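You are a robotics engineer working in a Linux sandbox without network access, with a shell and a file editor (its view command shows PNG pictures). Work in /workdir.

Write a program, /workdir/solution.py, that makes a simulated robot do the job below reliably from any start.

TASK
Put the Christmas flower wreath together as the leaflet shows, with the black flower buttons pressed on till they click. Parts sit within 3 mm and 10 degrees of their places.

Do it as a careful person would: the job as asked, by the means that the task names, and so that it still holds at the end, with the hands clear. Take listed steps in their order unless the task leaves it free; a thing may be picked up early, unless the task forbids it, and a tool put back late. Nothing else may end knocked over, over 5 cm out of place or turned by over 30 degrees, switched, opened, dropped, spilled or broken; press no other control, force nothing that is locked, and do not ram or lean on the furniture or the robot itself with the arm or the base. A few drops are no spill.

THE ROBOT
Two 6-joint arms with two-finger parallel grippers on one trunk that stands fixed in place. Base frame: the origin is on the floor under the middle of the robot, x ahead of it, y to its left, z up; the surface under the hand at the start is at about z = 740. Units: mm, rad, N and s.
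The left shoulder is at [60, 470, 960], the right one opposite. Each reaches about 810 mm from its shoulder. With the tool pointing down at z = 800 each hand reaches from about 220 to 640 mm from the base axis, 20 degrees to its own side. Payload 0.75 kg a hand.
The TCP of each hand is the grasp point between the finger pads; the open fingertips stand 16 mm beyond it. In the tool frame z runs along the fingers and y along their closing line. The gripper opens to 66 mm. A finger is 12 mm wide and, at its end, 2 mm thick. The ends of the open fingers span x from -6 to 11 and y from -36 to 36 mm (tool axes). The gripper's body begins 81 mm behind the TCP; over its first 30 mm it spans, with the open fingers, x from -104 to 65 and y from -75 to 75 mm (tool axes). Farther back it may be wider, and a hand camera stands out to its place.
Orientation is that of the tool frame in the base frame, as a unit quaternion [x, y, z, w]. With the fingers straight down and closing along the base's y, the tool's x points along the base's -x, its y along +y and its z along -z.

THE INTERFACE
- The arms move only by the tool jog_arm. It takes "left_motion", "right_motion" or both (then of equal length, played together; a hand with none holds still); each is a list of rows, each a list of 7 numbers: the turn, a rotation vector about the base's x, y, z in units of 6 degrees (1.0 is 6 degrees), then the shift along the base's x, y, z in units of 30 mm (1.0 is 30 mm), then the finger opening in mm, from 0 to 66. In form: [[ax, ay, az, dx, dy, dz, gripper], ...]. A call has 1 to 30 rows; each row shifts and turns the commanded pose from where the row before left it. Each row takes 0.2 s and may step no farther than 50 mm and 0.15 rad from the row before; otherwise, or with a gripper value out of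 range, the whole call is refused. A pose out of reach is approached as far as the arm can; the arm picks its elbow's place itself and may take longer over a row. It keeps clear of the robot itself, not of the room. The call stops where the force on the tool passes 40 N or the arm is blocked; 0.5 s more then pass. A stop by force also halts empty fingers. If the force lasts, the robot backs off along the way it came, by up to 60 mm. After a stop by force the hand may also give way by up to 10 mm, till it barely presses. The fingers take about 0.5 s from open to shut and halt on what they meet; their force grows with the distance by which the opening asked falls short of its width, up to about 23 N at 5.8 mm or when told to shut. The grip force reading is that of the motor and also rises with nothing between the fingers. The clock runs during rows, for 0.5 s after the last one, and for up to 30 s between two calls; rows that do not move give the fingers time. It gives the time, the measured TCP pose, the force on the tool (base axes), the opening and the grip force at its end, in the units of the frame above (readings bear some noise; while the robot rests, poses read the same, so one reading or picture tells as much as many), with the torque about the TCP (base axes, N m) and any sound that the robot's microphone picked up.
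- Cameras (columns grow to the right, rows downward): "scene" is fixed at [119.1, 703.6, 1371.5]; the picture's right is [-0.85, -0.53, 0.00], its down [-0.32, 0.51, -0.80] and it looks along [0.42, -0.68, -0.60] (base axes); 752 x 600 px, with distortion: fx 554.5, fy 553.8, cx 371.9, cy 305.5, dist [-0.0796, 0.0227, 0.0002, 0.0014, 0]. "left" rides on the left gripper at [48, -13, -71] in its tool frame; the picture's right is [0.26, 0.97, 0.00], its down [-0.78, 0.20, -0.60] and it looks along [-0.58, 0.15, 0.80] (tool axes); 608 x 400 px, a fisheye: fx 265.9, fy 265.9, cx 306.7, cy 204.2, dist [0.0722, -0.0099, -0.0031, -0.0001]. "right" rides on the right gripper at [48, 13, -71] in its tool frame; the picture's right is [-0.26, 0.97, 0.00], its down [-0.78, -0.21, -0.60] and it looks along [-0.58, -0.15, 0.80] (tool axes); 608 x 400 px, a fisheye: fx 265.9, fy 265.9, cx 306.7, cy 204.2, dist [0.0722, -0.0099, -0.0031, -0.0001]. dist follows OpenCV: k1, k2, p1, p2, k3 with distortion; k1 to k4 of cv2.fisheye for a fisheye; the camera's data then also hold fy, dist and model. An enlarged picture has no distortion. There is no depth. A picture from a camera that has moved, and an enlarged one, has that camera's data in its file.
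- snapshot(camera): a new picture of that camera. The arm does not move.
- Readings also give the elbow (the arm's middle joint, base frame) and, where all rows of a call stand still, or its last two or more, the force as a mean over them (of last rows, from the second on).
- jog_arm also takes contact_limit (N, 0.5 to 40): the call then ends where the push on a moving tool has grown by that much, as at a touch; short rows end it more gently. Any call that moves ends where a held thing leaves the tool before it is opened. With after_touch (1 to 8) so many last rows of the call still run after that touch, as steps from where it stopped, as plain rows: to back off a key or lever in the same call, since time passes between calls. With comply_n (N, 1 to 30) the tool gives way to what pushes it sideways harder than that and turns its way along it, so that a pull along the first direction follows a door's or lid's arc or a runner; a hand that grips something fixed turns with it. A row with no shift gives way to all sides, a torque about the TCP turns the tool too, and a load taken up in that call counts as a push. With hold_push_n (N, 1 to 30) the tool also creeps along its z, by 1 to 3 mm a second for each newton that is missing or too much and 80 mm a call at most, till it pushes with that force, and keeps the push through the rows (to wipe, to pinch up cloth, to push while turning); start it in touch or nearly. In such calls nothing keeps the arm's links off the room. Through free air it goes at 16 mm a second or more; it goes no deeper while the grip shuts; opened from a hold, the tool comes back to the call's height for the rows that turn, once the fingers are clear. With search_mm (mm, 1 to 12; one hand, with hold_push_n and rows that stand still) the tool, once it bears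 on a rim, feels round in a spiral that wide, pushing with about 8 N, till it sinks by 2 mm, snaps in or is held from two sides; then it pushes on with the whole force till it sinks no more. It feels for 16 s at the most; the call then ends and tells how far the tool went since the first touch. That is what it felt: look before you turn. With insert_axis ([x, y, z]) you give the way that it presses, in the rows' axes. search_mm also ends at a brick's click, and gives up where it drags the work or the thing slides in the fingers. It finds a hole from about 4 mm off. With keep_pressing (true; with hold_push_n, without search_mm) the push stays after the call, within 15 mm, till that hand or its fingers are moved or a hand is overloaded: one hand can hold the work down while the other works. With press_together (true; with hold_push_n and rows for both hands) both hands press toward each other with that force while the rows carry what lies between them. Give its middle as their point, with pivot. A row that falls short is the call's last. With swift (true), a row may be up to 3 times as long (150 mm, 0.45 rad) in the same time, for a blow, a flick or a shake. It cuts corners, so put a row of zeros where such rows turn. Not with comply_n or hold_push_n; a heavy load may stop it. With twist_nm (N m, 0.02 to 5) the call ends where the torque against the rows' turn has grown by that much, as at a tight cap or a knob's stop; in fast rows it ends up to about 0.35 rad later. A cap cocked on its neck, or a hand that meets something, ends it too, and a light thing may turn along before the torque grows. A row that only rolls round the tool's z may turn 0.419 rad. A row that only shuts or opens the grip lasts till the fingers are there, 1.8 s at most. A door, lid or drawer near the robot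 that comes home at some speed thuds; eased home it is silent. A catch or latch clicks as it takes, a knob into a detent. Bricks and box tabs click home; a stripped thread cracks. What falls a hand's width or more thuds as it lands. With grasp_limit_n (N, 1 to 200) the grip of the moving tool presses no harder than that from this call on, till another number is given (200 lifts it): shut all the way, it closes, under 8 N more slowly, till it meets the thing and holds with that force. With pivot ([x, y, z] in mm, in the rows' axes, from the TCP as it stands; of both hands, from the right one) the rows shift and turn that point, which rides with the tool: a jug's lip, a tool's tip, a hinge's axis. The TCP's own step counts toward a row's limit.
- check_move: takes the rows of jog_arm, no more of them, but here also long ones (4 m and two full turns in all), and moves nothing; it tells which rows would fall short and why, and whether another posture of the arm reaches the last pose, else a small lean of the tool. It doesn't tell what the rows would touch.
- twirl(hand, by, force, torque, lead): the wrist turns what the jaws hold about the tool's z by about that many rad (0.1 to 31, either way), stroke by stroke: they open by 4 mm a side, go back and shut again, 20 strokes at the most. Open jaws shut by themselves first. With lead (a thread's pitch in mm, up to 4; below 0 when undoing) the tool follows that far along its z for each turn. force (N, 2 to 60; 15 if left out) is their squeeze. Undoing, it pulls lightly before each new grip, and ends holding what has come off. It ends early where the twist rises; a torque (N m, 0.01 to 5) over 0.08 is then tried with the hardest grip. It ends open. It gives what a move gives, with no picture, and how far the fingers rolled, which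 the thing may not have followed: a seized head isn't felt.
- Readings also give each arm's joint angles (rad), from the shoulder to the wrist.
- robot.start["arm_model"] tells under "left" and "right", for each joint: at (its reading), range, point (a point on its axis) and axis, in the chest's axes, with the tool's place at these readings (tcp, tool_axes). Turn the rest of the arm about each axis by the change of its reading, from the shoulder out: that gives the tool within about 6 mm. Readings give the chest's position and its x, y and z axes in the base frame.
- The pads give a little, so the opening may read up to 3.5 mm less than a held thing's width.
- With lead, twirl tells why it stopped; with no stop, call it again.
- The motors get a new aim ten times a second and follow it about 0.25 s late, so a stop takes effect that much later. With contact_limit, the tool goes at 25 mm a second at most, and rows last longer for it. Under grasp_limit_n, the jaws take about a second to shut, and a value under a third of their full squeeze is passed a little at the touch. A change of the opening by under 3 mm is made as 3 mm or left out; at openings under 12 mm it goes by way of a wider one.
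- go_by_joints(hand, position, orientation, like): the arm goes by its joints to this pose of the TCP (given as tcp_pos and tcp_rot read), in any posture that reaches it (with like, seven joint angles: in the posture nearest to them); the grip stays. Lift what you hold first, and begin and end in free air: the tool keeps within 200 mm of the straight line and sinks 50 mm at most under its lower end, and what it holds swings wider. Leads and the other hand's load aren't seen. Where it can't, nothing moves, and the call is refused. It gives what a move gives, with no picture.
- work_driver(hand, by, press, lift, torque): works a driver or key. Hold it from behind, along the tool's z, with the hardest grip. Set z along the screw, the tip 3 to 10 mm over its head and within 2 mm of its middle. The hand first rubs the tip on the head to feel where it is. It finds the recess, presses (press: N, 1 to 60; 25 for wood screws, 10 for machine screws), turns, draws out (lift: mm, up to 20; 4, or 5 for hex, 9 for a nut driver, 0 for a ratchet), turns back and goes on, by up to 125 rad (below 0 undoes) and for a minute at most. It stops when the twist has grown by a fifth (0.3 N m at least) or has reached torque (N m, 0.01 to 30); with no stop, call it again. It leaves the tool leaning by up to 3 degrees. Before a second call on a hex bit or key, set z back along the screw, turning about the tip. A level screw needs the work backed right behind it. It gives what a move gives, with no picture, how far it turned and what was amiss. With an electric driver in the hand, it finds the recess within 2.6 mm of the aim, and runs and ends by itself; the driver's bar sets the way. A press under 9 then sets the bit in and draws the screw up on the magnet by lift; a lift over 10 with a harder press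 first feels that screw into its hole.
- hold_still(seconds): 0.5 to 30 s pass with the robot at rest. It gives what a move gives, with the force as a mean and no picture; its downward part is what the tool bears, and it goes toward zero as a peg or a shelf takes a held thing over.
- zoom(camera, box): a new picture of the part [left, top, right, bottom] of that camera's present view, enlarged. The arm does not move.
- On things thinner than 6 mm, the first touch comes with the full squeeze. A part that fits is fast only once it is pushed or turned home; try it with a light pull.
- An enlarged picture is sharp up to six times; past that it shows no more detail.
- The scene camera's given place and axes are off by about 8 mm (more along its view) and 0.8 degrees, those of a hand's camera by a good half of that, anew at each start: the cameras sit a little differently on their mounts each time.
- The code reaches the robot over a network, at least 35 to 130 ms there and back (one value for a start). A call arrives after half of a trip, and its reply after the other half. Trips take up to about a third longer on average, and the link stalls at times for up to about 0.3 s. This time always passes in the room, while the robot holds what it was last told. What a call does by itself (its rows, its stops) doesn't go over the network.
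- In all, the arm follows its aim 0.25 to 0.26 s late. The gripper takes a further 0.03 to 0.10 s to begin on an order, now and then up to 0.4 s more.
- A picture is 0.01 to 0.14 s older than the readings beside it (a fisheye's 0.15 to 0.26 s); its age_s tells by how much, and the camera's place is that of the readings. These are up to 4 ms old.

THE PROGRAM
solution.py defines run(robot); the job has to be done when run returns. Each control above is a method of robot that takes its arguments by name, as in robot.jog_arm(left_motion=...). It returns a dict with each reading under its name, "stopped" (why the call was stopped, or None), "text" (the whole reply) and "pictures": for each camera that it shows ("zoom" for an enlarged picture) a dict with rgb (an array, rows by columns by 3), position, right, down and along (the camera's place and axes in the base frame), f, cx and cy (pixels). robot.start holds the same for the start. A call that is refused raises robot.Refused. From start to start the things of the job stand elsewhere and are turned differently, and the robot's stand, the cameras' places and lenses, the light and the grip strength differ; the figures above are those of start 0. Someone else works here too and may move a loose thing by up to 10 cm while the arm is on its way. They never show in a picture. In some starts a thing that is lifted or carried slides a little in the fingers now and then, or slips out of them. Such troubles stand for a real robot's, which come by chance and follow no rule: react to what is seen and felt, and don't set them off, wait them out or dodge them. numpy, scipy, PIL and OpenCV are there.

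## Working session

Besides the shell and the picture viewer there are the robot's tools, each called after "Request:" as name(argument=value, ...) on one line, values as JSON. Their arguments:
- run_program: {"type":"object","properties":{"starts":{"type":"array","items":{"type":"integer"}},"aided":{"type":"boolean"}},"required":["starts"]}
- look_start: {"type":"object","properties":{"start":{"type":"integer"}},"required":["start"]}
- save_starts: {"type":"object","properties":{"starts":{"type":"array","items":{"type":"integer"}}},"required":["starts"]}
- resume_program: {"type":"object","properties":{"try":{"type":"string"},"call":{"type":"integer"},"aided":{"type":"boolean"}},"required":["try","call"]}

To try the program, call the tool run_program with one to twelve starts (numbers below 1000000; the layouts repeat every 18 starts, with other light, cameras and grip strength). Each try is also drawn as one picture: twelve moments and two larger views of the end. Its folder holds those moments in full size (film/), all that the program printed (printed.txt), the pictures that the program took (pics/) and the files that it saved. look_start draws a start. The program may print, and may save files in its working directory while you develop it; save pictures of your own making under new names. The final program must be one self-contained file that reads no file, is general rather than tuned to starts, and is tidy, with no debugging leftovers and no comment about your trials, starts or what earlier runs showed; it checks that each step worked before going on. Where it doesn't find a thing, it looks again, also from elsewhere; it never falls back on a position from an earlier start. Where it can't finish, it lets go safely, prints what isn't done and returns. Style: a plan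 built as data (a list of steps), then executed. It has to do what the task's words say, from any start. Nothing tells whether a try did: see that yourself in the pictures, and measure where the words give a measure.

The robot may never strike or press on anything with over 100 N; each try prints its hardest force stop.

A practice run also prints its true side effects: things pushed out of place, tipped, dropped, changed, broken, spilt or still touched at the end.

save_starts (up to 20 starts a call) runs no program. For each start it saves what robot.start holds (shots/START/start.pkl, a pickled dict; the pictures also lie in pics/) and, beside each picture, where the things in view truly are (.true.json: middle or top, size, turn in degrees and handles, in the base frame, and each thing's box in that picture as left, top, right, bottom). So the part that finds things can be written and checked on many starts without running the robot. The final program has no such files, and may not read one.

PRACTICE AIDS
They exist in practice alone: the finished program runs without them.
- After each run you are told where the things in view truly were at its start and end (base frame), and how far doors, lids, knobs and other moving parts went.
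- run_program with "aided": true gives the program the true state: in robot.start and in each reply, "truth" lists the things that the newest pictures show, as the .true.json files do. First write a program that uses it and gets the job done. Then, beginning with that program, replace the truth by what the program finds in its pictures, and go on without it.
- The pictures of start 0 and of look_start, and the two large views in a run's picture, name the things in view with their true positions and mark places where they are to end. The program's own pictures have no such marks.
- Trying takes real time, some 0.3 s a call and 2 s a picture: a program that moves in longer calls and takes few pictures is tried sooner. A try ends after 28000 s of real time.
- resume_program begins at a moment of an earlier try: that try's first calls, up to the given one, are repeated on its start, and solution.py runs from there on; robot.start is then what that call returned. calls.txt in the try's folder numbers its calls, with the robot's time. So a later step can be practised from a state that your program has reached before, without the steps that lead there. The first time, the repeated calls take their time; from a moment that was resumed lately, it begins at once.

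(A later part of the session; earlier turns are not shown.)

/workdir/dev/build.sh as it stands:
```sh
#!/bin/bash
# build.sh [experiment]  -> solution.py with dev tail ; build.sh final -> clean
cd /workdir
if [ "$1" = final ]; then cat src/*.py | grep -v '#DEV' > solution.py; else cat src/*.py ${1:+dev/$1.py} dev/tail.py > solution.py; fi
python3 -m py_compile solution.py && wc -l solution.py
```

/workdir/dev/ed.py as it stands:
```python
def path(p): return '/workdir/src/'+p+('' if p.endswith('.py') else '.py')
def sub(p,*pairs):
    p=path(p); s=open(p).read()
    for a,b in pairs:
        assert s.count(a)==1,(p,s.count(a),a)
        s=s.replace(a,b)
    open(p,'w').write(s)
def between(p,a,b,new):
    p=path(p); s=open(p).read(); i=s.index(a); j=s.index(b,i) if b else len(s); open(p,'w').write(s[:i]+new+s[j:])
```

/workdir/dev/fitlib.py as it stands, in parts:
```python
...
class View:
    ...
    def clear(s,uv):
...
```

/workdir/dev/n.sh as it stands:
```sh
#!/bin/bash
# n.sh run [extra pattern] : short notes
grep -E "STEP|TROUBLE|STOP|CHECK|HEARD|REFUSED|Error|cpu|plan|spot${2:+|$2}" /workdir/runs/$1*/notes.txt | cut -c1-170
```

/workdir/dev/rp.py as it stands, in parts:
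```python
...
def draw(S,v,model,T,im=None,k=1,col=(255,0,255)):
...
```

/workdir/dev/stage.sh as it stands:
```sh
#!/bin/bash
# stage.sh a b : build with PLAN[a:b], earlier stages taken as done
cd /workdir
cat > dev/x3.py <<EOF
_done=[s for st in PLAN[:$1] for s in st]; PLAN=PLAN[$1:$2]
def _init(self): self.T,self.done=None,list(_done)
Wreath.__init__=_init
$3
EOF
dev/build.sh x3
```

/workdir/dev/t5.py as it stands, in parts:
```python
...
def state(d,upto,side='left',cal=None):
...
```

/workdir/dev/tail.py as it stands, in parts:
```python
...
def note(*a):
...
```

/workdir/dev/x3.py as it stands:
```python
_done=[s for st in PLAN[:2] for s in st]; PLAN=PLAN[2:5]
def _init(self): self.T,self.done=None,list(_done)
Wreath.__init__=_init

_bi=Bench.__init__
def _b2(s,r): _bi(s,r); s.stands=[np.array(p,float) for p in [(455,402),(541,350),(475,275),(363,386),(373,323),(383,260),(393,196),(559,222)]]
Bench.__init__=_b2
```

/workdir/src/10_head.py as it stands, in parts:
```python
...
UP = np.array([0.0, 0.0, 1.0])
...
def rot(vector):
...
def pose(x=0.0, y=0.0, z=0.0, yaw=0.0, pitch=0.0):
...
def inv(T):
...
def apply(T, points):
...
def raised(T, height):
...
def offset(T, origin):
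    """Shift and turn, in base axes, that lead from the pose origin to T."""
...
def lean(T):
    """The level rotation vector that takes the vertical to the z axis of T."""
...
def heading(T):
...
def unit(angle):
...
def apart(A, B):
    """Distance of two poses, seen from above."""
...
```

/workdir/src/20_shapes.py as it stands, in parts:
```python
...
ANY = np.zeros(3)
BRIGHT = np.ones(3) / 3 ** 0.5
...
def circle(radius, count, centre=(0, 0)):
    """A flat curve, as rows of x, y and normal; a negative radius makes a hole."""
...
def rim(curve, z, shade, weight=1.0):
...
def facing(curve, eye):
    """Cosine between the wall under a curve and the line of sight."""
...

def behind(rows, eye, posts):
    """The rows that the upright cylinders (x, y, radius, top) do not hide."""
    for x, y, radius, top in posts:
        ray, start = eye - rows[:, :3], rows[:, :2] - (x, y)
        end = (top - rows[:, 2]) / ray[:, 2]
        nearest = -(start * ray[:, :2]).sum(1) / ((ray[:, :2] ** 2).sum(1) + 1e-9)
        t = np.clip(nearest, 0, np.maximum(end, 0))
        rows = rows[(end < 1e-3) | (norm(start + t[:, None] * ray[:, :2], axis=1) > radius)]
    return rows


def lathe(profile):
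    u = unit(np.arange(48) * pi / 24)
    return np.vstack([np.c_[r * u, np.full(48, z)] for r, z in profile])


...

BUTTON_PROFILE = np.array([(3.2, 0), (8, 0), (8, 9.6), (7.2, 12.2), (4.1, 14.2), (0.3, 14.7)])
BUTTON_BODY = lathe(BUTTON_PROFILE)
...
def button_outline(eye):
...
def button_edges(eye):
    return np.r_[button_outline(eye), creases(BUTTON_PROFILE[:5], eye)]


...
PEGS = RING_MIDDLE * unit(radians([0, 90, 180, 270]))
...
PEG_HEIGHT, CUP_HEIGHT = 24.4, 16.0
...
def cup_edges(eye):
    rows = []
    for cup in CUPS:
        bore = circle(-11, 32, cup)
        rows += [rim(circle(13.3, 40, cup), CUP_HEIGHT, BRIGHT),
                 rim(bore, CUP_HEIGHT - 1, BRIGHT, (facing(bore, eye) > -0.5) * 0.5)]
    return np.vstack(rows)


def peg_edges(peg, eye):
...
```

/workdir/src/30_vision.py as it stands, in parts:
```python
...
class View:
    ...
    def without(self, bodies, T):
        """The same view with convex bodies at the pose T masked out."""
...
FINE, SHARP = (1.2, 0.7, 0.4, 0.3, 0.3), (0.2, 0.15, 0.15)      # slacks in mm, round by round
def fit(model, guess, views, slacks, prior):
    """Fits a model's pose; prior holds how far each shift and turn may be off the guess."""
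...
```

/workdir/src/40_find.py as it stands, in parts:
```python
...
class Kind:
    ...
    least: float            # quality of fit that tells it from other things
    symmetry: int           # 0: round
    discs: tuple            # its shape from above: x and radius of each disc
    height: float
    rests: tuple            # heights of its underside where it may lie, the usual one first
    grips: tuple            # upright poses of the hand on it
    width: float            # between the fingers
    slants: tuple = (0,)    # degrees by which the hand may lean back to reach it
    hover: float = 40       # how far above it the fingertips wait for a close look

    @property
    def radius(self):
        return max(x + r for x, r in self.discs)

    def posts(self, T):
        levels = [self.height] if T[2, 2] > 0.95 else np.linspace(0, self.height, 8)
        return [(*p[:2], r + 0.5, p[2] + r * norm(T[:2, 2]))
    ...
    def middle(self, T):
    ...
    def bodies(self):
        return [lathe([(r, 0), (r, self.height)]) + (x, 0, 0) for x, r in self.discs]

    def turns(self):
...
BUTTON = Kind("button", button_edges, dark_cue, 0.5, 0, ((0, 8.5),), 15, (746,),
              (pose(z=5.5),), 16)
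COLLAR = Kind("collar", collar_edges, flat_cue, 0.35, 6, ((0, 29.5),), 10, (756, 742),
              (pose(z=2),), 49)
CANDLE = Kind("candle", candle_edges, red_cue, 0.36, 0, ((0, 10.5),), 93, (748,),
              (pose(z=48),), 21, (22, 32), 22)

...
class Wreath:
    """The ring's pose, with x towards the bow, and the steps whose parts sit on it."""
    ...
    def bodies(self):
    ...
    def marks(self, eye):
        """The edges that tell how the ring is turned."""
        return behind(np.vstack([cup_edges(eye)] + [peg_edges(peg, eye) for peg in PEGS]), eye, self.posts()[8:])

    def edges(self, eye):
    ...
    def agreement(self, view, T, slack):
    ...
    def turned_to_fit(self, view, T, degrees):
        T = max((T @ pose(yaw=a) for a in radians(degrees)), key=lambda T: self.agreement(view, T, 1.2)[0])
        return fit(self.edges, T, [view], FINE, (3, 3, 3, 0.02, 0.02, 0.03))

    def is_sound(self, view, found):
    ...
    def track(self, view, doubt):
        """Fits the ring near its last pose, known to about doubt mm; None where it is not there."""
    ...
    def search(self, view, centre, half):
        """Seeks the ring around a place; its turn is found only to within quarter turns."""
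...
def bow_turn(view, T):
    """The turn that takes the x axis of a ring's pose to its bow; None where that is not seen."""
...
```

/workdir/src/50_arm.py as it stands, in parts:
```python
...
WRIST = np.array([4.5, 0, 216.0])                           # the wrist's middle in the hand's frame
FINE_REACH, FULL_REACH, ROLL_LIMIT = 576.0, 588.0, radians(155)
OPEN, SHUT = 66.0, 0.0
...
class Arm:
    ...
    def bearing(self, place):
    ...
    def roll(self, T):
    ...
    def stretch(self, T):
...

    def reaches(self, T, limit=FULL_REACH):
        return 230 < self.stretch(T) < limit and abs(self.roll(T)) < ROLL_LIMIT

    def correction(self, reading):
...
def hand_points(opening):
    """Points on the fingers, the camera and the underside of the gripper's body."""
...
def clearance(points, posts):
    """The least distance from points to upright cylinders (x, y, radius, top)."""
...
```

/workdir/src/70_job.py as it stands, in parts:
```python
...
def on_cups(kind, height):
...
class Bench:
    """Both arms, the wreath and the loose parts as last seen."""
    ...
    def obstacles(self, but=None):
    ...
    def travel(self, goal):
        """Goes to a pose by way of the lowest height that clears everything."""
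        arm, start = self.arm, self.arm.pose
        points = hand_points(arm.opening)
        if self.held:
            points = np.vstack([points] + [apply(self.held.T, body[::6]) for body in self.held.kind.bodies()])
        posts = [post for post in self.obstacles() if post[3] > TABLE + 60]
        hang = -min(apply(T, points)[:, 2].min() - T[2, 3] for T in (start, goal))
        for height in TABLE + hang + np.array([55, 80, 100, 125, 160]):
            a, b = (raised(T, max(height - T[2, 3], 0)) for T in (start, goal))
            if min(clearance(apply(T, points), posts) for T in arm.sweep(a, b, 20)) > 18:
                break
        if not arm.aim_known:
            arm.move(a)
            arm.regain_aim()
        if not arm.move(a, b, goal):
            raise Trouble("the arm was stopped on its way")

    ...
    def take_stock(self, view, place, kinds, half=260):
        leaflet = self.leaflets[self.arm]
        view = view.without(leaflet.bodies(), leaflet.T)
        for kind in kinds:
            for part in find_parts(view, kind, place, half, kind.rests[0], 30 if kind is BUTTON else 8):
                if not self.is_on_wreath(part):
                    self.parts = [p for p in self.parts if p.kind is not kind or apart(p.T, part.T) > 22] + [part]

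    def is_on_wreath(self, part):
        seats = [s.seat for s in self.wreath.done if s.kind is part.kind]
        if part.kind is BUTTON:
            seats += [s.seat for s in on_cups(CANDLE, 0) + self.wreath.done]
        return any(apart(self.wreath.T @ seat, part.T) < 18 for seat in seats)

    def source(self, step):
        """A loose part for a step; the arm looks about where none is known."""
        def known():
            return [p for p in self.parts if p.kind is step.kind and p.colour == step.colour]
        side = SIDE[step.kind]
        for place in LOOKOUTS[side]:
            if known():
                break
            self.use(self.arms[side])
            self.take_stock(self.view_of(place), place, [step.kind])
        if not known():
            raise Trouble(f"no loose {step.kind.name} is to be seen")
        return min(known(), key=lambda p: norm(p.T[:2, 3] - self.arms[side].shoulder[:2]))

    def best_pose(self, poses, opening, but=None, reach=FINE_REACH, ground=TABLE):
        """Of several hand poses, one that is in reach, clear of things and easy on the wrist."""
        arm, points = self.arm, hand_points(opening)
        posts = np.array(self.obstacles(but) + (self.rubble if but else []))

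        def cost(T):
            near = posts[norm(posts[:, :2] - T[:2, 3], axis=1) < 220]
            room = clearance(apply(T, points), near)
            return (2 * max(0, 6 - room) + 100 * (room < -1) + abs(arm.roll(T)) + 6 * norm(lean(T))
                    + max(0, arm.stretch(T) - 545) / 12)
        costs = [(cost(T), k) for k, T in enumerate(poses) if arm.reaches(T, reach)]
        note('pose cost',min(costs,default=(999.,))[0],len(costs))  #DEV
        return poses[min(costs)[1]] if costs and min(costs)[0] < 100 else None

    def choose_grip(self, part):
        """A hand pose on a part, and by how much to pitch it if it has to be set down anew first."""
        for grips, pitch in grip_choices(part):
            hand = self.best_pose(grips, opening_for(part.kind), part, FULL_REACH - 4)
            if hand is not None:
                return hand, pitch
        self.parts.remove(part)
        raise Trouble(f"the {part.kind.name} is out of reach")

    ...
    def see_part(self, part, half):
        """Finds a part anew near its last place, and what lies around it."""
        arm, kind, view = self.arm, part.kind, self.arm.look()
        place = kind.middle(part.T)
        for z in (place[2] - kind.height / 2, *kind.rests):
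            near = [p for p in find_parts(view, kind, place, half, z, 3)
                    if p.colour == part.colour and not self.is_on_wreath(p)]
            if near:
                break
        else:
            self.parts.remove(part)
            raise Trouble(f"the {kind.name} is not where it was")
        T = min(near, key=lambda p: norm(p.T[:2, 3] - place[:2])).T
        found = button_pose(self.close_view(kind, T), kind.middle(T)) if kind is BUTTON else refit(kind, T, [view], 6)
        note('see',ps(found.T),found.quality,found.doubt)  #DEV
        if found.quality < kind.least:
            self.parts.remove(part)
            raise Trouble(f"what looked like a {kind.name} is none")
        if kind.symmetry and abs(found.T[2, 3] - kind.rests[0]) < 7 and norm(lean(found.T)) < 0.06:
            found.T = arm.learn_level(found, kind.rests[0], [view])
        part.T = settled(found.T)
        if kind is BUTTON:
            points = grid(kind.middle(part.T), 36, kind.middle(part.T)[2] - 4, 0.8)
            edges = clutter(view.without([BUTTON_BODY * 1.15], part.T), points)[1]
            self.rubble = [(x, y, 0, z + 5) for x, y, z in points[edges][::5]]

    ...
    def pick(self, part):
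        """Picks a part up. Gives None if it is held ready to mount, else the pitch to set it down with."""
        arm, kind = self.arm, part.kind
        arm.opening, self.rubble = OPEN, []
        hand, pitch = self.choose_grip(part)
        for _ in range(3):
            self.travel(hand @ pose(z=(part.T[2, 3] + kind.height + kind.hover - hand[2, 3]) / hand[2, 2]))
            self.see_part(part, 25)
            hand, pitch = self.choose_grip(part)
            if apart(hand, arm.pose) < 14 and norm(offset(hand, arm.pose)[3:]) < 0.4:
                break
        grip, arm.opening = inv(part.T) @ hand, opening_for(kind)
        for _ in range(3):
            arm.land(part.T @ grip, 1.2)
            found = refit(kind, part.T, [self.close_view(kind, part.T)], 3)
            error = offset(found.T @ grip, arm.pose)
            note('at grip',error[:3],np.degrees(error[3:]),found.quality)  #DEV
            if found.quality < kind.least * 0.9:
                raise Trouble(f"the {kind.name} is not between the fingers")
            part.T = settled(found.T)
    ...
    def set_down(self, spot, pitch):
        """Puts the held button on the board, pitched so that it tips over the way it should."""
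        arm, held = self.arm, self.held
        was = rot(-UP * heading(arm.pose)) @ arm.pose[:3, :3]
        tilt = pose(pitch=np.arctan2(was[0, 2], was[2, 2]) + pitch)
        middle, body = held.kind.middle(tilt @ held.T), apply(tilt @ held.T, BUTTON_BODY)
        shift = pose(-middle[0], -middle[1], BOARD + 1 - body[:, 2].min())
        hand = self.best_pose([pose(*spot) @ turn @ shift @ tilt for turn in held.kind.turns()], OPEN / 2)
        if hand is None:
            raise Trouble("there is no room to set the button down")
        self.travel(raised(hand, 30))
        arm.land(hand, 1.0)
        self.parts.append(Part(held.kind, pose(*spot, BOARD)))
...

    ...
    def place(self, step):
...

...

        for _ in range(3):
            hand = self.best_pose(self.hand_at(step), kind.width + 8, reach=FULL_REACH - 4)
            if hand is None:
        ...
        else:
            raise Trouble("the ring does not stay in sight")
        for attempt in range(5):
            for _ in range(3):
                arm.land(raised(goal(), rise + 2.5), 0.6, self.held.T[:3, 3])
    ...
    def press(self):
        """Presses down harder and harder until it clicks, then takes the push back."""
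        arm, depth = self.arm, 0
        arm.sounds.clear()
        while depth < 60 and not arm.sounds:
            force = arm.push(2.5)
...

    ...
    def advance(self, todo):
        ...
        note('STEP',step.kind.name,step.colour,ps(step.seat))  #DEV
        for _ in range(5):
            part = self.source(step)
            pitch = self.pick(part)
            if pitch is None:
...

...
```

```bash
cd /workdir/dev && python3 - <<'EOF'
from ed import *
sub('20_shapes',('[(3.2, 0), (8, 0),','[(3.2, 1.3), (4.5, 0), (8, 0),'),('BUTTON_PROFILE[:5]','BUTTON_PROFILE[:6]'))
sub('50_arm',('''        return 230 < self.stretch(T) < limit and abs(self.roll(T)) < ROLL_LIMIT
''','''        return (230 < self.stretch(T) < limit and 0.25 < self.bend(T) < 2.1
                and abs(self.roll(T)) < ROLL_LIMIT - 1.5 * norm(lean(T)))
'''),
('''    def reaches(self''','''    def bend(self, T):
        """How far the hand is bent down from the line of the forearm."""
        wrist = apply(T, WRIST) - self.shoulder
        radius = norm(wrist[:2])
        forearm = np.arctan2(wrist[2], radius) - np.arccos(min(norm(wrist) / ARM_LENGTH, 1))
        return forearm - np.arctan2(-T[2, 2], -T[:2, 2] @ wrist[:2] / radius)

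    def reaches(self'''),
('FINE_REACH, FULL_REACH, ROLL_LIMIT = 576.0, 588.0, radians(155)','FINE_REACH, FULL_REACH, ARM_LENGTH = 576.0, 588.0, 606.0    # from the shoulder to the wrist\nROLL_LIMIT = radians(155)'))
between('70_job','    def is_on_wreath','    def source','''    def is_on_wreath(self, part, view):
        """Whether what was seen is a mounted part, or a cup that looks like a button."""
        kind, eye = part.kind, view.T[:3, 3]
        steps = self.wreath.done + on_cups(CANDLE, 0) if kind is BUTTON else [
            step for step in self.wreath.done if step.kind is kind]
        sight = (kind.middle(part.T) - eye) / norm(kind.middle(part.T) - eye)
        return any(norm(np.cross(kind.middle(self.wreath.T @ step.seat) - eye, sight)) < 20 for step in steps)

''')
between('70_job','    def best_pose','    def choose_grip','''    def best_pose(self, poses, opening, but=None):
        """Of several hand poses, one that is in reach, clear of things and easy on the wrist."""
        arm, points, now = self.arm, hand_points(opening), self.arm.pose
        posts = np.array(self.obstacles(but) + (self.rubble if but else []))

        def cost(T):
            room = clearance(apply(T, points), posts[norm(posts[:, :2] - T[:2, 3], axis=1) < 220])
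            effort = abs(arm.roll(T)) + 6 * norm(lean(T)) + 2 * norm(offset(T, now)[3:]) * (apart(T, now) < 60)
            strain = max(0, arm.stretch(T) - 545) / 12 + 8 * max(0, 0.6 - arm.bend(T))
            return 2 * max(0, 6 - room) + 100 * (room < -1) + effort + strain
        costs = [(cost(T), k) for k, T in enumerate(poses) if arm.reaches(T, FULL_REACH - 4)]
        note('pose cost',min(costs,default=(999.,))[0],len(costs))  #DEV
        return poses[min(costs)[1]] if costs and min(costs)[0] < 100 else None

''')
sub('70_job',('if not self.is_on_wreath(part):','if not self.is_on_wreath(part, view):'),('not self.is_on_wreath(p)]','not self.is_on_wreath(p, view)]'),
(', part, FULL_REACH - 4)',', part)'),(', kind.width + 8, reach=FULL_REACH - 4)',', kind.width + 8)'),
('''        for _ in range(3):
            self.travel(hand @ pose(z=(part.T[2, 3] + kind.height + kind.hover - hand[2, 3]) / hand[2, 2]))
            self.see_part(part, 25)
            hand, pitch = self.choose_grip(part)
            if apart(hand, arm.pose) < 14 and norm(offset(hand, arm.pose)[3:]) < 0.4:
                break
''','''
        def hover():
            rise = kind.middle(part.T)[2] + kind.height / 2 + kind.hover - hand[2, 3]
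            back = hand @ pose(z=rise / hand[2, 2])
            return back if arm.reaches(back) else raised(hand, rise)

        for _ in range(3):
            self.travel(hover())
            self.see_part(part, 25)
            hand, pitch = self.choose_grip(part)
            if apart(hover(), arm.pose) < 14 and norm(offset(hand, arm.pose)[3:]) < 0.4:
                break
'''),
('''        was = rot(-UP * heading(arm.pose)) @ arm.pose[:3, :3]
        tilt = pose(pitch=np.arctan2(was[0, 2], was[2, 2]) + pitch)
''','''        took = self.taken_from @ inv(held.T)
        tilt = pose(pitch=np.arctan2(-took[2, 0], took[2, 2]) + pitch)
'''),
('''        hand = self.best_pose([pose(*spot) @ turn @ shift @ tilt for turn in held.kind.turns()], OPEN / 2)
''','''        hands = [pose(*spot) @ turn @ shift @ tilt for turn in held.kind.turns()]
        hand = self.best_pose([T for T in hands if (T @ held.T)[:2, 2] @ unit(arm.bearing(spot)) > -0.2], OPEN / 2)
'''),
('''        arm, depth = self.arm, 0
        arm.sounds.clear()
''','''        arm, depth = self.arm, 0
'''),
('''        for attempt in range(5):
''','''        for _ in range(5):
            arm.sounds.clear()
'''))
EOF
cat > stands0.txt <<'EOF'
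_bi=Bench.__init__
def _b2(s,r): _bi(s,r); s.stands=[np.array(p,float) for p in [(455,402),(541,350),(475,275),(363,386),(373,323),(383,260),(393,196),(559,222)]]
Bench.__init__=_b2
EOF
./stage.sh 2 5 "$(cat stands0.txt)
_done+=[PLAN[0][k] for k in (0,1,3)]"; sed -n '577,582p' ../runs/026_start0/calls.txt;  sed -n '537,541p' ../runs/026_start0/calls.txt
```

```text
1781 solution.py
577 925.9 s jog_arm
578 927.7 s jog_arm
579 927.8 s snapshot
580 927.9 s zoom
581 930.1 s jog_arm
582 931.3 s jog_arm
537 871.0 s jog_arm
538 871.0 s snapshot
539 871.2 s zoom
540 875.1 s jog_arm
541 875.2 s snapshot
```

Request:
resume_program(try="026_start0", call=539)

```text
start 0: the program ran to its end; ended at 1206 s after 190 calls; force stops 0; side effects: wr holly1 is still touched; picture: runs/027_start0/film.png
truly, at the start (base frame, mm): wreath ring middle [527.0, -50.0, 759.0], turned -88.0 degrees; wooden leaf pair middle [363.0, 386.0, 760.0], turned -171.0 degrees; pink wooden flower middle [541.0, 350.0, 760.0], turned 99.0 degrees; holly collar middle [369.0, -314.0, 761.0], turned 131.0 degrees; red battery candle middle [535.0, -248.0, 794.0], turned 101.0 degrees; wooden leaf pair middle [373.0, 323.0, 760.0], turned -171.0 degrees; orange wooden flower middle [455.0, 402.0, 760.0], turned 124.0 degrees; holly collar middle [388.0, -412.0, 761.0], turned 131.0 degrees; red battery candle middle [545.0, -303.0, 794.0], turned 101.0 degrees; wooden leaf pair middle [383.0, 260.0, 760.0], turned -171.0 degrees; teal wooden flower middle [475.0, 275.0, 760.0], turned 149.0 degrees; holly collar middle [458.0, -297.0, 761.0], turned 131.0 degrees; red battery candle middle [556.0, -358.0, 794.0], turned 101.0 degrees; wooden leaf pair middle [393.0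, 196.0, 760.0], turned -171.0 degrees; yellow wooden flower middle [559.0, 222.0, 760.0], turned 174.0 degrees; holly collar middle [476.0, -395.0, 761.0], turned 131.0 degrees
truly, at the end (base frame, mm): wreath ring middle [442.0, 8.0, 759.0], turned 89.0 degrees; wooden leaf pair middle [429.0, -89.0, 758.0], turned -41.0 degrees; pink wooden flower middle [529.0, 6.0, 766.0], turned -1.0 degrees; holly collar middle [368.0, -314.0, 761.0], turned 131.0 degrees; red battery candle middle [534.0, -248.0, 794.0], turned 101.0 degrees; wooden leaf pair middle [527.0, 6.0, 758.0], turned -132.0 degrees; orange wooden flower middle [432.0, 107.0, 766.0], turned 88.0 degrees; holly collar middle [383.0, -67.0, 972.0], turned 176.0 degrees; red battery candle middle [544.0, -303.0, 794.0], turned 101.0 degrees; wooden leaf pair middle [334.0, 9.0, 758.0], turned -132.0 degrees; teal wooden flower middle [335.0, 11.0, 766.0], turned 35.0 degrees; holly collar middle [457.0, -298.0, 761.0], turned 131.0 degrees; red battery candle middle [555.0, -358.0, 794.0], turned 101.0 degrees; wooden leaf pair middle [432.0, 105.0, 758.0], turned 139.0 degrees; yellow wooden flower middle [431.0, -90.0, 766.0], turned -19.0 degrees; holly collar middle [475.0, -396.0, 761.0], turned 131.0 degrees
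Traceback (most recent call last):
  File "solution.py", line 1772, in run
    try: _run(REC)
         ~~~~^^^^^
  File "solution.py", line 1729, in run
    bench.work_through(stage)
    ~~~~~~~~~~~~~~~~~~^^^^^^^
  File "solution.py", line 1673, in work_through
    self.advance(todo)
    ~~~~~~~~~~~~^^^^^^
  File "solution.py", line 1648, in advance
    return self.place(step)
           ~~~~~~~~~~^^^^^^
  File "solution.py", line 1588, in place
    raise Trouble("the ring does not stay in sight")
<run_path>.Trouble: the ring does not stay in sight
```

```bash
cd /workdir && dev/n.sh 027 'misfit|ways|at grip|\] gap|push|held' | head -60; grep -E "ring" runs/027_start0/notes.txt | tail -32 | cut -c1-140
```

```text
[32 921] STEP button None [-97.5   0.   16.    0.    0.  180. ]
[41 932] ways [0.7  0.33 0.4  0.15 0.28 0.21 0.41 0.54 0.6  0.18 0.21 0.21 0.24 0.38]
[45 941] at grip [0.72 0.85 0.8 ] [-0.36 -1.59  0.12] 0.60
[46 943] gap 14.90
[51 950] spot [414.  362.5] 26.00
[61 970] ways [0.76 0.42 0.17 0.17 0.17 0.16 0.18 0.18 0.17 0.2  0.18 0.2  0.22 0.22]
[64 975] ways [0.86 0.53 0.22 0.22 0.19 0.2  0.23 0.19 0.16 0.19 0.18 0.19 0.17 0.19]
[66 978] at grip [-0.2   0.9  -0.65] [ 0.39 -1.09 -0.02] 0.79
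[67 979] gap 15.20
[71 985] held [  0.27   0.44  -5.86   0.26  -1.06 -29.92] 0.77 gap 15.20
[76 993] held [  0.25   0.38  -5.88   0.11  -1.06 -29.92] 0.65 gap 15.20
[76 993] misfit [-0.23 -0.33 10.31] [-0.05  0.47 -0.04]
[79 995] held [ -0.26   0.17  -5.34  -0.7    0.1  -29.91] 0.67 gap 15.20
[79 995] misfit [-0.18 -0.27  1.18] [0.47 1.67 0.01]
[80 996] HEARD snap
[80 996] push 2.50 10.50 [332.64   6.5  775.58   0.59   1.05 -61.85]
[85 1001] CHECK button [-0.31 -0.08  0.12  0.21  0.43 -0.  ] 0.69
[88 1011] STEP collar None [ -68.94  -68.94    0.      0.      0.   -135.  ]
[94 1024] at grip [-0.37  0.43  0.26] [-0.81 -0.12 -0.4 ] 0.78
[95 1026] gap 47.70
[98 1032] held [-0.54 -0.02 -0.64 -0.86  0.23 -0.94] 0.75 gap 47.70
[102 1038] held [-0.52 -0.03 -0.65 -0.88  0.22 -0.96] 0.75 gap 47.70
[106 1044] held [-0.51 -0.03 -0.64 -0.84  0.22 -0.96] 0.74 gap 47.70
[108 1047] TROUBLE the ring does not stay in sight
[115 1064] STEP collar None [ -68.94  -68.94    0.      0.      0.   -135.  ]
[119 1071] at grip [-1.23 -0.23  0.66] [-0.74  0.02 -0.43] 0.79
[120 1073] gap 48.00
[123 1079] held [-1.05 -0.09 -1.04 -0.41  0.09 -0.55] 0.75 gap 48.00
[127 1085] held [-1.02 -0.11 -1.07 -0.46  0.01 -0.58] 0.76 gap 48.00
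[131 1091] held [-1.04 -0.1  -1.01 -0.5   0.12 -0.57] 0.75 gap 48.00
[133 1094] TROUBLE the ring does not stay in sight
[141 1114] STEP collar None [ -68.94  -68.94    0.      0.      0.   -135.  ]
[145 1121] at grip [ 0.54 -1.06  1.55] [-0.82 -0.18 -0.31] 0.76
[147 1124] at grip [0.66 0.89 1.27] [-0.63 -0.11  0.1 ] 0.76
[148 1126] gap 47.10
[151 1132] held [ 0.64 -0.2  -0.56 -0.62 -0.03 -0.15] 0.76 gap 47.10
[155 1138] held [ 0.61 -0.2  -0.52 -0.66  0.04 -0.16] 0.76 gap 47.10
[159 1144] held [ 0.64 -0.2  -0.53 -0.7   0.08 -0.15] 0.77 gap 47.10
[161 1147] TROUBLE the ring does not stay in sight
[171 1172] STEP collar None [ -68.94  -68.94    0.      0.      0.   -135.  ]
[176 1182] at grip [ 0.03 -0.25  1.17] [-0.52  0.04 -0.33] 0.77
[177 1184] gap 47.10
[180 1190] held [ 0.68 -0.16 -0.46 -0.34  0.16 -0.02] 0.77 gap 47.10
[184 1196] held [ 0.7  -0.17 -0.49 -0.39  0.16 -0.05] 0.75 gap 47.10
[188 1203] held [ 0.68 -0.16 -0.46 -0.33  0.16 -0.06] 0.76 gap 47.10
[190 1206] TROUBLE the ring does not stay in sight
[190 1206] cpu 19.11
[100 1035] ring [434.38   4.77 754.49   0.11   0.3   -5.42] q 0.55 229 marks 103 198 [0.16 0.19 0.39 0.47 0.47 0.23]
[102 1038] ring [434.51   2.6  756.11   0.06  -0.4   -7.45] q 0.59 85 marks 9 51 [0.44 0.29 0.43 0.54 0.49 0.85]
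[104 1041] ring [435.29   5.25 755.34   0.15   0.13  -5.53] q 0.55 228 marks 102 200 [0.16 0.19 0.39 0.48 0.47 0.23]
[106 1044] ring [434.69   2.28 755.52   0.13  -0.5   -7.28] q 0.56 80 marks 9 51 [0.77 0.39 0.52 0.66 0.55 1.09]
[108 1047] ring [434.79   4.51 753.77   0.02   0.24  -5.53] q 0.54 228 marks 104 202 [0.16 0.18 0.38 0.47 0.46 0.23]
[108 1047] TROUBLE the ring does not stay in sight
[115 1064] ring [435.25   4.86 754.22   0.02  -0.26  -5.29] q 0.79 337 marks 120 196 [0.15 0.16 0.34 0.34 0.34 0.2 ]
[123 1079] ring [434.71   2.16 755.62   0.05  -0.5   -7.45] q 0.56 81 marks 9 51 [0.82 0.41 0.55 0.64 0.52 1.14]
[125 1082] ring [435.03   4.39 753.99   0.02   0.13  -5.58] q 0.52 213 marks 93 197 [0.17 0.19 0.41 0.5  0.48 0.25]
[127 1085] ring [435.28   1.93 755.55   0.19  -0.56  -7.41] q 0.56 80 marks 9 51 [0.87 0.42 0.57 0.69 0.54 1.1 ]
[129 1088] ring [434.54   4.63 754.16   0.08   0.26  -5.43] q 0.51 208 marks 88 194 [0.17 0.2  0.42 0.51 0.47 0.27]
[131 1091] ring [434.74   2.49 755.88   0.    -0.48  -7.57] q 0.58 84 marks 9 51 [0.48 0.3  0.46 0.52 0.49 0.85]
[133 1094] ring [434.91   4.15 753.85  -0.06   0.12  -5.48] q 0.51 210 marks 89 196 [0.17 0.19 0.4  0.5  0.47 0.25]
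[133 1094] TROUBLE the ring does not stay in sight
[141 1114] ring [434.63   4.73 754.1    0.02  -0.1   -5.32] q 0.78 331 marks 119 199 [0.15 0.16 0.35 0.34 0.35 0.21]
[151 1132] ring [435.33   1.96 755.75   0.17  -0.53  -5.38] q 0.57 86 marks 9 51 [0.46 0.32 0.49 0.53 0.46 0.89]
[153 1134] ring [435.31   4.59 754.35   0.14  -0.01  -5.6 ] q 0.57 231 marks 101 194 [0.17 0.19 0.38 0.47 0.48 0.24]
[155 1138] ring [434.75   2.24 755.56   0.1   -0.48  -5.35] q 0.55 79 marks 9 51 [0.91 0.44 0.58 0.72 0.59 1.15]
[157 1141] ring [434.88   4.51 754.09   0.08   0.14  -5.45] q 0.58 237 marks 108 198 [0.16 0.18 0.37 0.46 0.47 0.23]
[159 1144] ring [435.38   1.94 755.06   0.05  -0.45  -5.43] q 0.55 84 marks 9 51 [0.57 0.35 0.54 0.56 0.5  0.89]
[161 1147] ring [435.23   4.22 753.76  -0.     0.05  -5.53] q 0.55 222 marks 98 194 [0.17 0.19 0.39 0.47 0.48 0.24]
[161 1147] TROUBLE the ring does not stay in sight
[171 1172] ring [434.89   4.82 754.02   0.07  -0.13  -5.36] q 0.77 327 marks 118 197 [0.15 0.17 0.35 0.35 0.35 0.22]
[180 1190] ring [435.51   1.73 755.81   0.12  -0.51  -7.47] q 0.56 84 marks 8 51 [0.44 0.31 0.49 0.54 0.45 0.85]
[182 1193] ring [435.46   4.12 754.03  -0.04   0.11  -5.54] q 0.58 235 marks 105 194 [0.16 0.18 0.38 0.45 0.46 0.22]
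[184 1196] ring [435.36   1.93 755.89   0.16  -0.33  -7.58] q 0.56 83 marks 9 51 [0.52 0.33 0.55 0.54 0.5  0.91]
[186 1199] ring [435.16   4.71 754.     0.08   0.2   -5.43] q 0.57 235 marks 111 197 [0.16 0.18 0.37 0.46 0.46 0.22]
[188 1203] ring [435.17   2.12 755.89   0.25  -0.45  -5.4 ] q 0.55 83 marks 8 51 [0.49 0.33 0.52 0.55 0.48 0.88]
[190 1206] ring [434.98   4.82 754.15   0.07   0.17  -5.54] q 0.58 239 marks 109 198 [0.16 0.18 0.38 0.47 0.47 0.23]
[190 1206] TROUBLE the ring does not stay in sight
    raise Trouble("the ring does not stay in sight")
<run_path>.Trouble: the ring does not stay in sight
```

```bash
cd /workdir && K=2 python3 dev/pp.py 027_start0 98
```

```text
(no output)
```

View /workdir/pics/a.png

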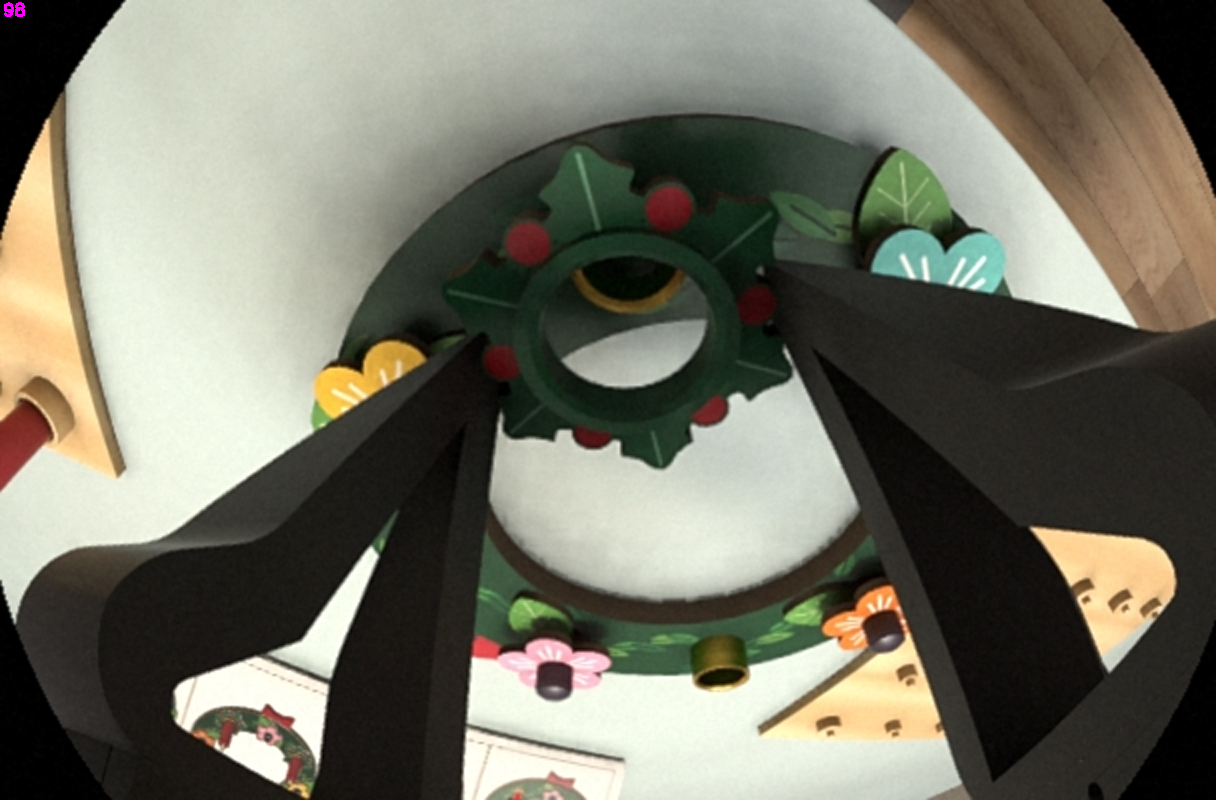

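```bash
cd /workdir/dev && python3 - <<'EOF'
from ed import *
between('20_shapes','def behind','def lathe','''def behind(rows, eye, posts):
    """The rows that the upright cylinders (x, y, radius, top) do not hide."""
    posts = np.reshape(posts, (-1, 4))
    ray = ((eye[:2] - rows[:, :2]) @ (1, 1j))[:, None]
    start = (rows[:, :2] @ (1, 1j))[:, None] - posts[:, :2] @ (1, 1j)
    end = (posts[:, 3] - rows[:, 2:3]) / (eye[2] - rows[:, 2:3])
    t = np.clip(-(start * ray.conj()).real / (abs(ray) ** 2 + 1e-9), 0, np.maximum(end, 0))
    return rows[((end < 1e-3) | (abs(start + t * ray) > posts[:, 2])).all(1)]


''')
sub('20_shapes',('''        bore = circle(-11, 32, cup)
        rows += [rim(circle(13.3, 40, cup), CUP_HEIGHT, BRIGHT),
''','''        wall, bore = circle(13.3, 40, cup), circle(-11, 32, cup)
        rows += [rim(wall, CUP_HEIGHT, np.where(facing(wall, eye)[:, None] > -0.6, BRIGHT, ANY)),
'''))
sub('40_find',('''    hover: float = 40 ''','''    bore: float = 0         # radius of a hole that the camera can look through
    hover: float = 40 '''),('21, (22, 32), 22)','21, (22, 32), hover=22)'),('(pose(z=2),), 49)','(pose(z=2),), 49, bore=15)'),
('''        return [lathe([(r, 0), (r, self.height)]) + (x, 0, 0) for x, r in self.discs]
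''','''        if self.bore:
            hoop = lathe([(self.bore, 0), (self.bore, self.height), (self.radius, 2), (self.radius, 7)])
            return [np.roll(hoop.reshape(4, -1, 3), k, 1)[:, :4].reshape(-1, 3) for k in range(0, 48, 3)]
        return [lathe([(r, 0), (r, self.height)]) + (x, 0, 0) for x, r in self.discs]
'''),
('''        return behind(np.vstack([cup_edges(eye)] + [peg_edges(peg, eye) for peg in PEGS]), eye, self.posts()[8:])
''','''        rows = [behind(np.vstack([cup_edges(eye)] + [peg_edges(peg, eye) for peg in PEGS]), eye, self.posts()[8:])]
        candles = [post for post in self.posts() if post[3] > 50]
        for seat in (step.seat[:3, 3] for step in self.done if step.kind is BUTTON):
            rows.append(behind(button_outline(eye - seat)[::2] + np.r_[seat, np.zeros(10)], eye, candles))
        return np.vstack(rows)
'''),
('''        T = max((T @ pose(yaw=a) for a in radians(degrees)), key=lambda T: self.agreement(view, T, 1.2)[0])
        return fit(self.edges, T, [view], FINE, (3, 3, 3, 0.02, 0.02, 0.03))
''','''        turn = max(radians(degrees), key=lambda a: self.agreement(view, T @ pose(yaw=a), 1.2)[0])
        return fit(self.edges, T @ pose(yaw=turn), [view], FINE, (3, 3, 3, 0.02, 0.02, 0.03))
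'''))
sub('70_job',('apply(self.held.T, body[::6])','apply(self.held.T, body[::5])'))
EOF
./stage.sh 3 5; cat > t10.py <<'EOF'
from t5 import *
import time
S.ECHO=True
arms,V=state('027_start0',130)
w=Wreath(); ims=[]
for n,pre in((98,88),(123,115)):
    hand,gap,v=V[n]; 
    w.T=None; f=w.search(V[pre][2],(435,5),100); w.T=f.T@bow_turn(V[pre][2],f.T) if bow_turn(V[pre][2],f.T) is not None else f.T
    H=hand@pose(-0.5,0,-0.6); v=v.without(COLLAR.bodies(),H)
    t=time.time(); f=w.track(v,6); print(time.time()-t)
    im=draw(S,v,w.edges,f.T,k=2); im[cv2.resize(v.mask,None,fx=2,fy=2)==0]//=2; ims.append(im)
cv2.imwrite('/workdir/pics/a.png',ims[0])
EOF
python3 t10.py
```

```text
1785 solution.py
HEARD snap
HEARD snap
ring [423.71  12.86 755.47   2.07   2.35  -5.08] q 0.84 500 marks 224 322 [0.11 0.12 0.28 0.31 0.32 0.16]
ring [432.78   3.58 755.24   1.9    2.07  -6.42] q 0.68 157 marks 56 118 [0.22 0.13 0.28 0.26 0.25 0.18]
0.22081589698791504
ring [425.12  13.14 756.08   2.3    2.48  -5.32] q 0.84 460 marks 223 316 [0.12 0.15 0.3  0.29 0.29 0.16]
ring [432.65   3.74 755.45   1.94   2.11  -6.37] q 0.69 155 marks 57 118 [0.22 0.13 0.3  0.27 0.27 0.19]
0.20720529556274414
```

View /workdir/pics/a.png

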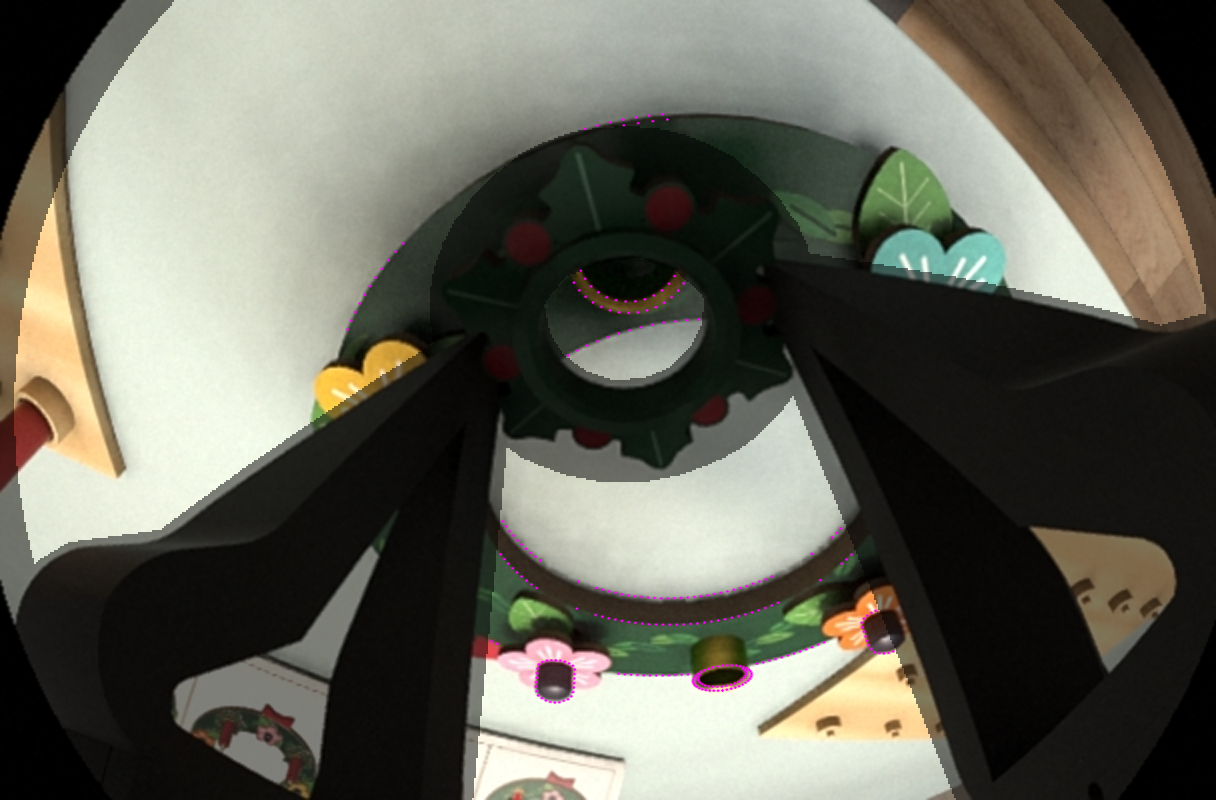

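Request:
resume_program(try="027_start0", call=624)

```text
start 0: the program ran to its end; ended at 1507 s after 293 calls; force stops 0; side effects: none; picture: runs/028_start0/film.png
truly, at the start (base frame, mm): wreath ring middle [527.0, -50.0, 759.0], turned -88.0 degrees; wooden leaf pair middle [363.0, 386.0, 760.0], turned -171.0 degrees; pink wooden flower middle [541.0, 350.0, 760.0], turned 99.0 degrees; holly collar middle [369.0, -314.0, 761.0], turned 131.0 degrees; red battery candle middle [535.0, -248.0, 794.0], turned 101.0 degrees; wooden leaf pair middle [373.0, 323.0, 760.0], turned -171.0 degrees; orange wooden flower middle [455.0, 402.0, 760.0], turned 124.0 degrees; holly collar middle [388.0, -412.0, 761.0], turned 131.0 degrees; red battery candle middle [545.0, -303.0, 794.0], turned 101.0 degrees; wooden leaf pair middle [383.0, 260.0, 760.0], turned -171.0 degrees; teal wooden flower middle [475.0, 275.0, 760.0], turned 149.0 degrees; holly collar middle [458.0, -297.0, 761.0], turned 131.0 degrees; red battery candle middle [556.0, -358.0, 794.0], turned 101.0 degrees; wooden leaf pair middle [393.0, 196.0, 760.0], turned -171.0 degrees; yellow wooden flower middle [559.0, 222.0, 760.0], turned 174.0 degrees; holly collar middle [476.0, -395.0, 761.0], turned 131.0 degrees
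truly, at the end (base frame, mm): wreath ring middle [456.0, -82.0, 759.0], turned 75.0 degrees; wooden leaf pair middle [420.0, -173.0, 758.0], turned -55.0 degrees; pink wooden flower middle [540.0, -106.0, 766.0], turned -16.0 degrees; holly collar middle [397.0, 5.0, 759.0], turned 60.0 degrees; red battery candle middle [530.0, -32.0, 801.0], turned 146.0 degrees; wooden leaf pair middle [538.0, -105.0, 758.0], turned -146.0 degrees; orange wooden flower middle [472.0, 15.0, 766.0], turned 74.0 degrees; holly collar middle [361.0, -127.0, 759.0], turned 150.0 degrees; red battery candle middle [398.0, 5.0, 801.0], turned 99.0 degrees; wooden leaf pair middle [352.0, -54.0, 758.0], turned -146.0 degrees; teal wooden flower middle [354.0, -53.0, 766.0], turned 20.0 degrees; holly collar middle [494.0, -164.0, 759.0], turned -180.0 degrees; red battery candle middle [494.0, -164.0, 801.0], turned 71.0 degrees; wooden leaf pair middle [471.0, 14.0, 758.0], turned 125.0 degrees; yellow wooden flower middle [421.0, -174.0, 766.0], turned -34.0 degrees; holly collar middle [530.0, -32.0, 759.0], turned 90.0 degrees
```

```bash
cd /workdir && dev/n.sh 028 'misfit|ways|at grip|\] gap|push' | head -90; tail -3 runs/028*/notes.txt
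```

```text
[35 1061] STEP collar None [ -68.94  -68.94    0.      0.      0.   -135.  ]
[41 1074] at grip [0.2  0.36 0.75] [-0.86  0.27 -0.46] 0.77
[42 1076] gap 47.10
[51 1095] misfit [-0.35 -0.77 18.34] [0.21 0.14 0.27]
[54 1100] misfit [-0.53  0.49 18.76] [-0.19  0.08 -0.23]
[56 1102] misfit [ 0.16  0.12 -0.5 ] [-0.21 -0.31  0.13]
[59 1105] CHECK collar [-0.1  -0.4  -0.01 -0.   -0.34  0.41] 0.60
[67 1118] plan -33.48 0 7 2885 -30.07 right [  2.04 -87.98   1.83]
[84 1142] plan -39.92 2 7 0 inf None 0
[84 1142] STEP collar None [-68.94  68.94   0.     0.     0.   135.  ]
[91 1156] at grip [-0.21 -0.44  0.9 ] [-0.44 -0.08 -0.33] 0.75
[92 1157] gap 47.70
[95 1162] TROUBLE the collar is not in the hand
[105 1183] STEP collar None [-68.94  68.94   0.     0.     0.   135.  ]
[110 1192] at grip [-0.04 -0.39  2.05] [-0.59 -0.07 -0.32] 0.77
[112 1195] at grip [-0.25  0.54  1.47] [-0.18 -0.04 -0.21] 0.77
[113 1197] gap 47.40
[119 1207] misfit [ 0.02  0.18 19.32] [-0.05 -0.01  0.14]
[121 1209] misfit [-0.07 -0.38  0.77] [ 0.24 -0.24  0.2 ]
[124 1212] CHECK collar [-0.03  0.51 -0.22  0.11 -0.25  0.31] 0.58
[124 1212] STEP collar None [68.94 68.94  0.    0.    0.   45.  ]
[128 1218] at grip [-0.73 -0.52  0.45] [-0.43 -0.09 -0.29] 0.76
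[129 1220] gap 47.70
[137 1236] misfit [-0.03  0.12 17.75] [ 0.05 -0.09  0.3 ]
[139 1238] misfit [ 0.26 -0.35  0.67] [ 1.85 -0.12  0.96]
[142 1241] CHECK collar [-0.14 -0.46 -0.01  0.29  0.18  1.03] 0.62
[150 1254] plan -16.24 0 7 2666 -12.63 right [ -3.7  -15.57  -2.09]
[169 1278] plan -21.38 1 7 0 inf None 0
[169 1278] STEP collar None [ 68.94 -68.94   0.     0.     0.   -45.  ]
[176 1293] at grip [-0.23 -0.62  0.68] [-0.23  0.17 -0.55] 0.76
[177 1295] gap 47.10
[184 1308] misfit [ 0.08  0.06 18.94] [-0.17 -0.41  0.21]
[186 1310] misfit [ 0.04 -0.49  0.43] [-0.39 -0.35  0.65]
[189 1313] CHECK collar [ 0.41  0.44 -0.32 -0.16 -0.08  0.63] 0.61
[189 1313] STEP candle None [ -68.94  -68.94    0.      0.      0.   -135.  ]
[196 1328] at grip [-1.28 -2.21  0.12] [ 0.28  0.35 -0.08] 0.84
[198 1331] at grip [ 1.07 -0.11 -0.58] [0.5  0.31 0.07] 0.83
[199 1332] gap 19.50
[206 1348] misfit [-0.53  0.28 17.86] [0.05 0.   0.1 ]
[208 1350] misfit [0.67 0.51 1.57] [ 0.08 -0.07  0.49]
[211 1353] CHECK candle [-1.07  0.1   0.22  0.36  0.69  0.  ] 0.74
[211 1353] STEP candle None [ 68.94 -68.94   0.     0.     0.   -45.  ]
[217 1365] at grip [-0.64 -2.35  1.85] [ 0.21  0.23 -0.04] 0.83
[219 1368] at grip [ 0.54 -0.54 -0.63] [0.41 0.09 0.01] 0.82
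[220 1369] gap 19.50
[229 1388] misfit [-0.36  0.52 14.05] [ 0.68 -1.18  0.09]
[231 1390] misfit [ 0.78 -0.11  0.92] [ 0.44 -1.34  0.38]
[234 1393] CHECK candle [ 0.43  0.65  0.58  0.42 -0.4   0.  ] 0.59
[234 1393] STEP candle None [-68.94  68.94   0.     0.     0.   135.  ]
[240 1404] at grip [-1.66 -1.75  1.5 ] [ 0.21 -0.01 -0.03] 0.83
[242 1407] at grip [-0.26 -0.47  0.23] [ 0.17 -0.08  0.09] 0.83
[243 1409] gap 19.50
[252 1429] misfit [-0.36  0.66 17.95] [ 0.05 -0.31  0.41]
[254 1431] misfit [-0.07 -0.2   0.76] [ 0.04 -0.29  0.96]
[257 1434] CHECK candle [ 0.08 -0.73  0.21 -0.26 -0.2   0.  ] 0.69
[257 1434] STEP candle None [68.94 68.94  0.    0.    0.   45.  ]
[262 1444] at grip [-1.6  -1.29  0.12] [-0.05 -0.3  -0.05] 0.81
[265 1449] at grip [-0.46 -0.35 -0.77] [-0.01 -0.22 -0.27] 0.80
[266 1451] gap 19.50
[275 1470] misfit [-1.37  0.13 15.61] [-1.18  1.06 -0.02]
[281 1483] misfit [ 0.94 -0.11 18.08] [ 0.19  0.66 -0.02]
[287 1496] misfit [ 0.66  0.4  19.41] [0.47 0.25 0.18]
[289 1498] misfit [ 0.84 -0.14  0.77] [ 0.8  -0.64  0.68]
[292 1501] CHECK candle [ 0.32 -0.13  0.69 -0.02  0.14  0.  ] 0.68
[293 1507] cpu 20.98
[292 1501] ring [444.85 -81.13 754.02   0.09  -0.12 -15.71] q 0.97 94 marks 62 70 [0.2  0.26 0.45 0.51 0.44 0.3 ]
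[292 1501] CHECK candle [ 0.32 -0.13  0.69 -0.02  0.14  0.  ] 0.68
[293 1507] cpu 20.98
```

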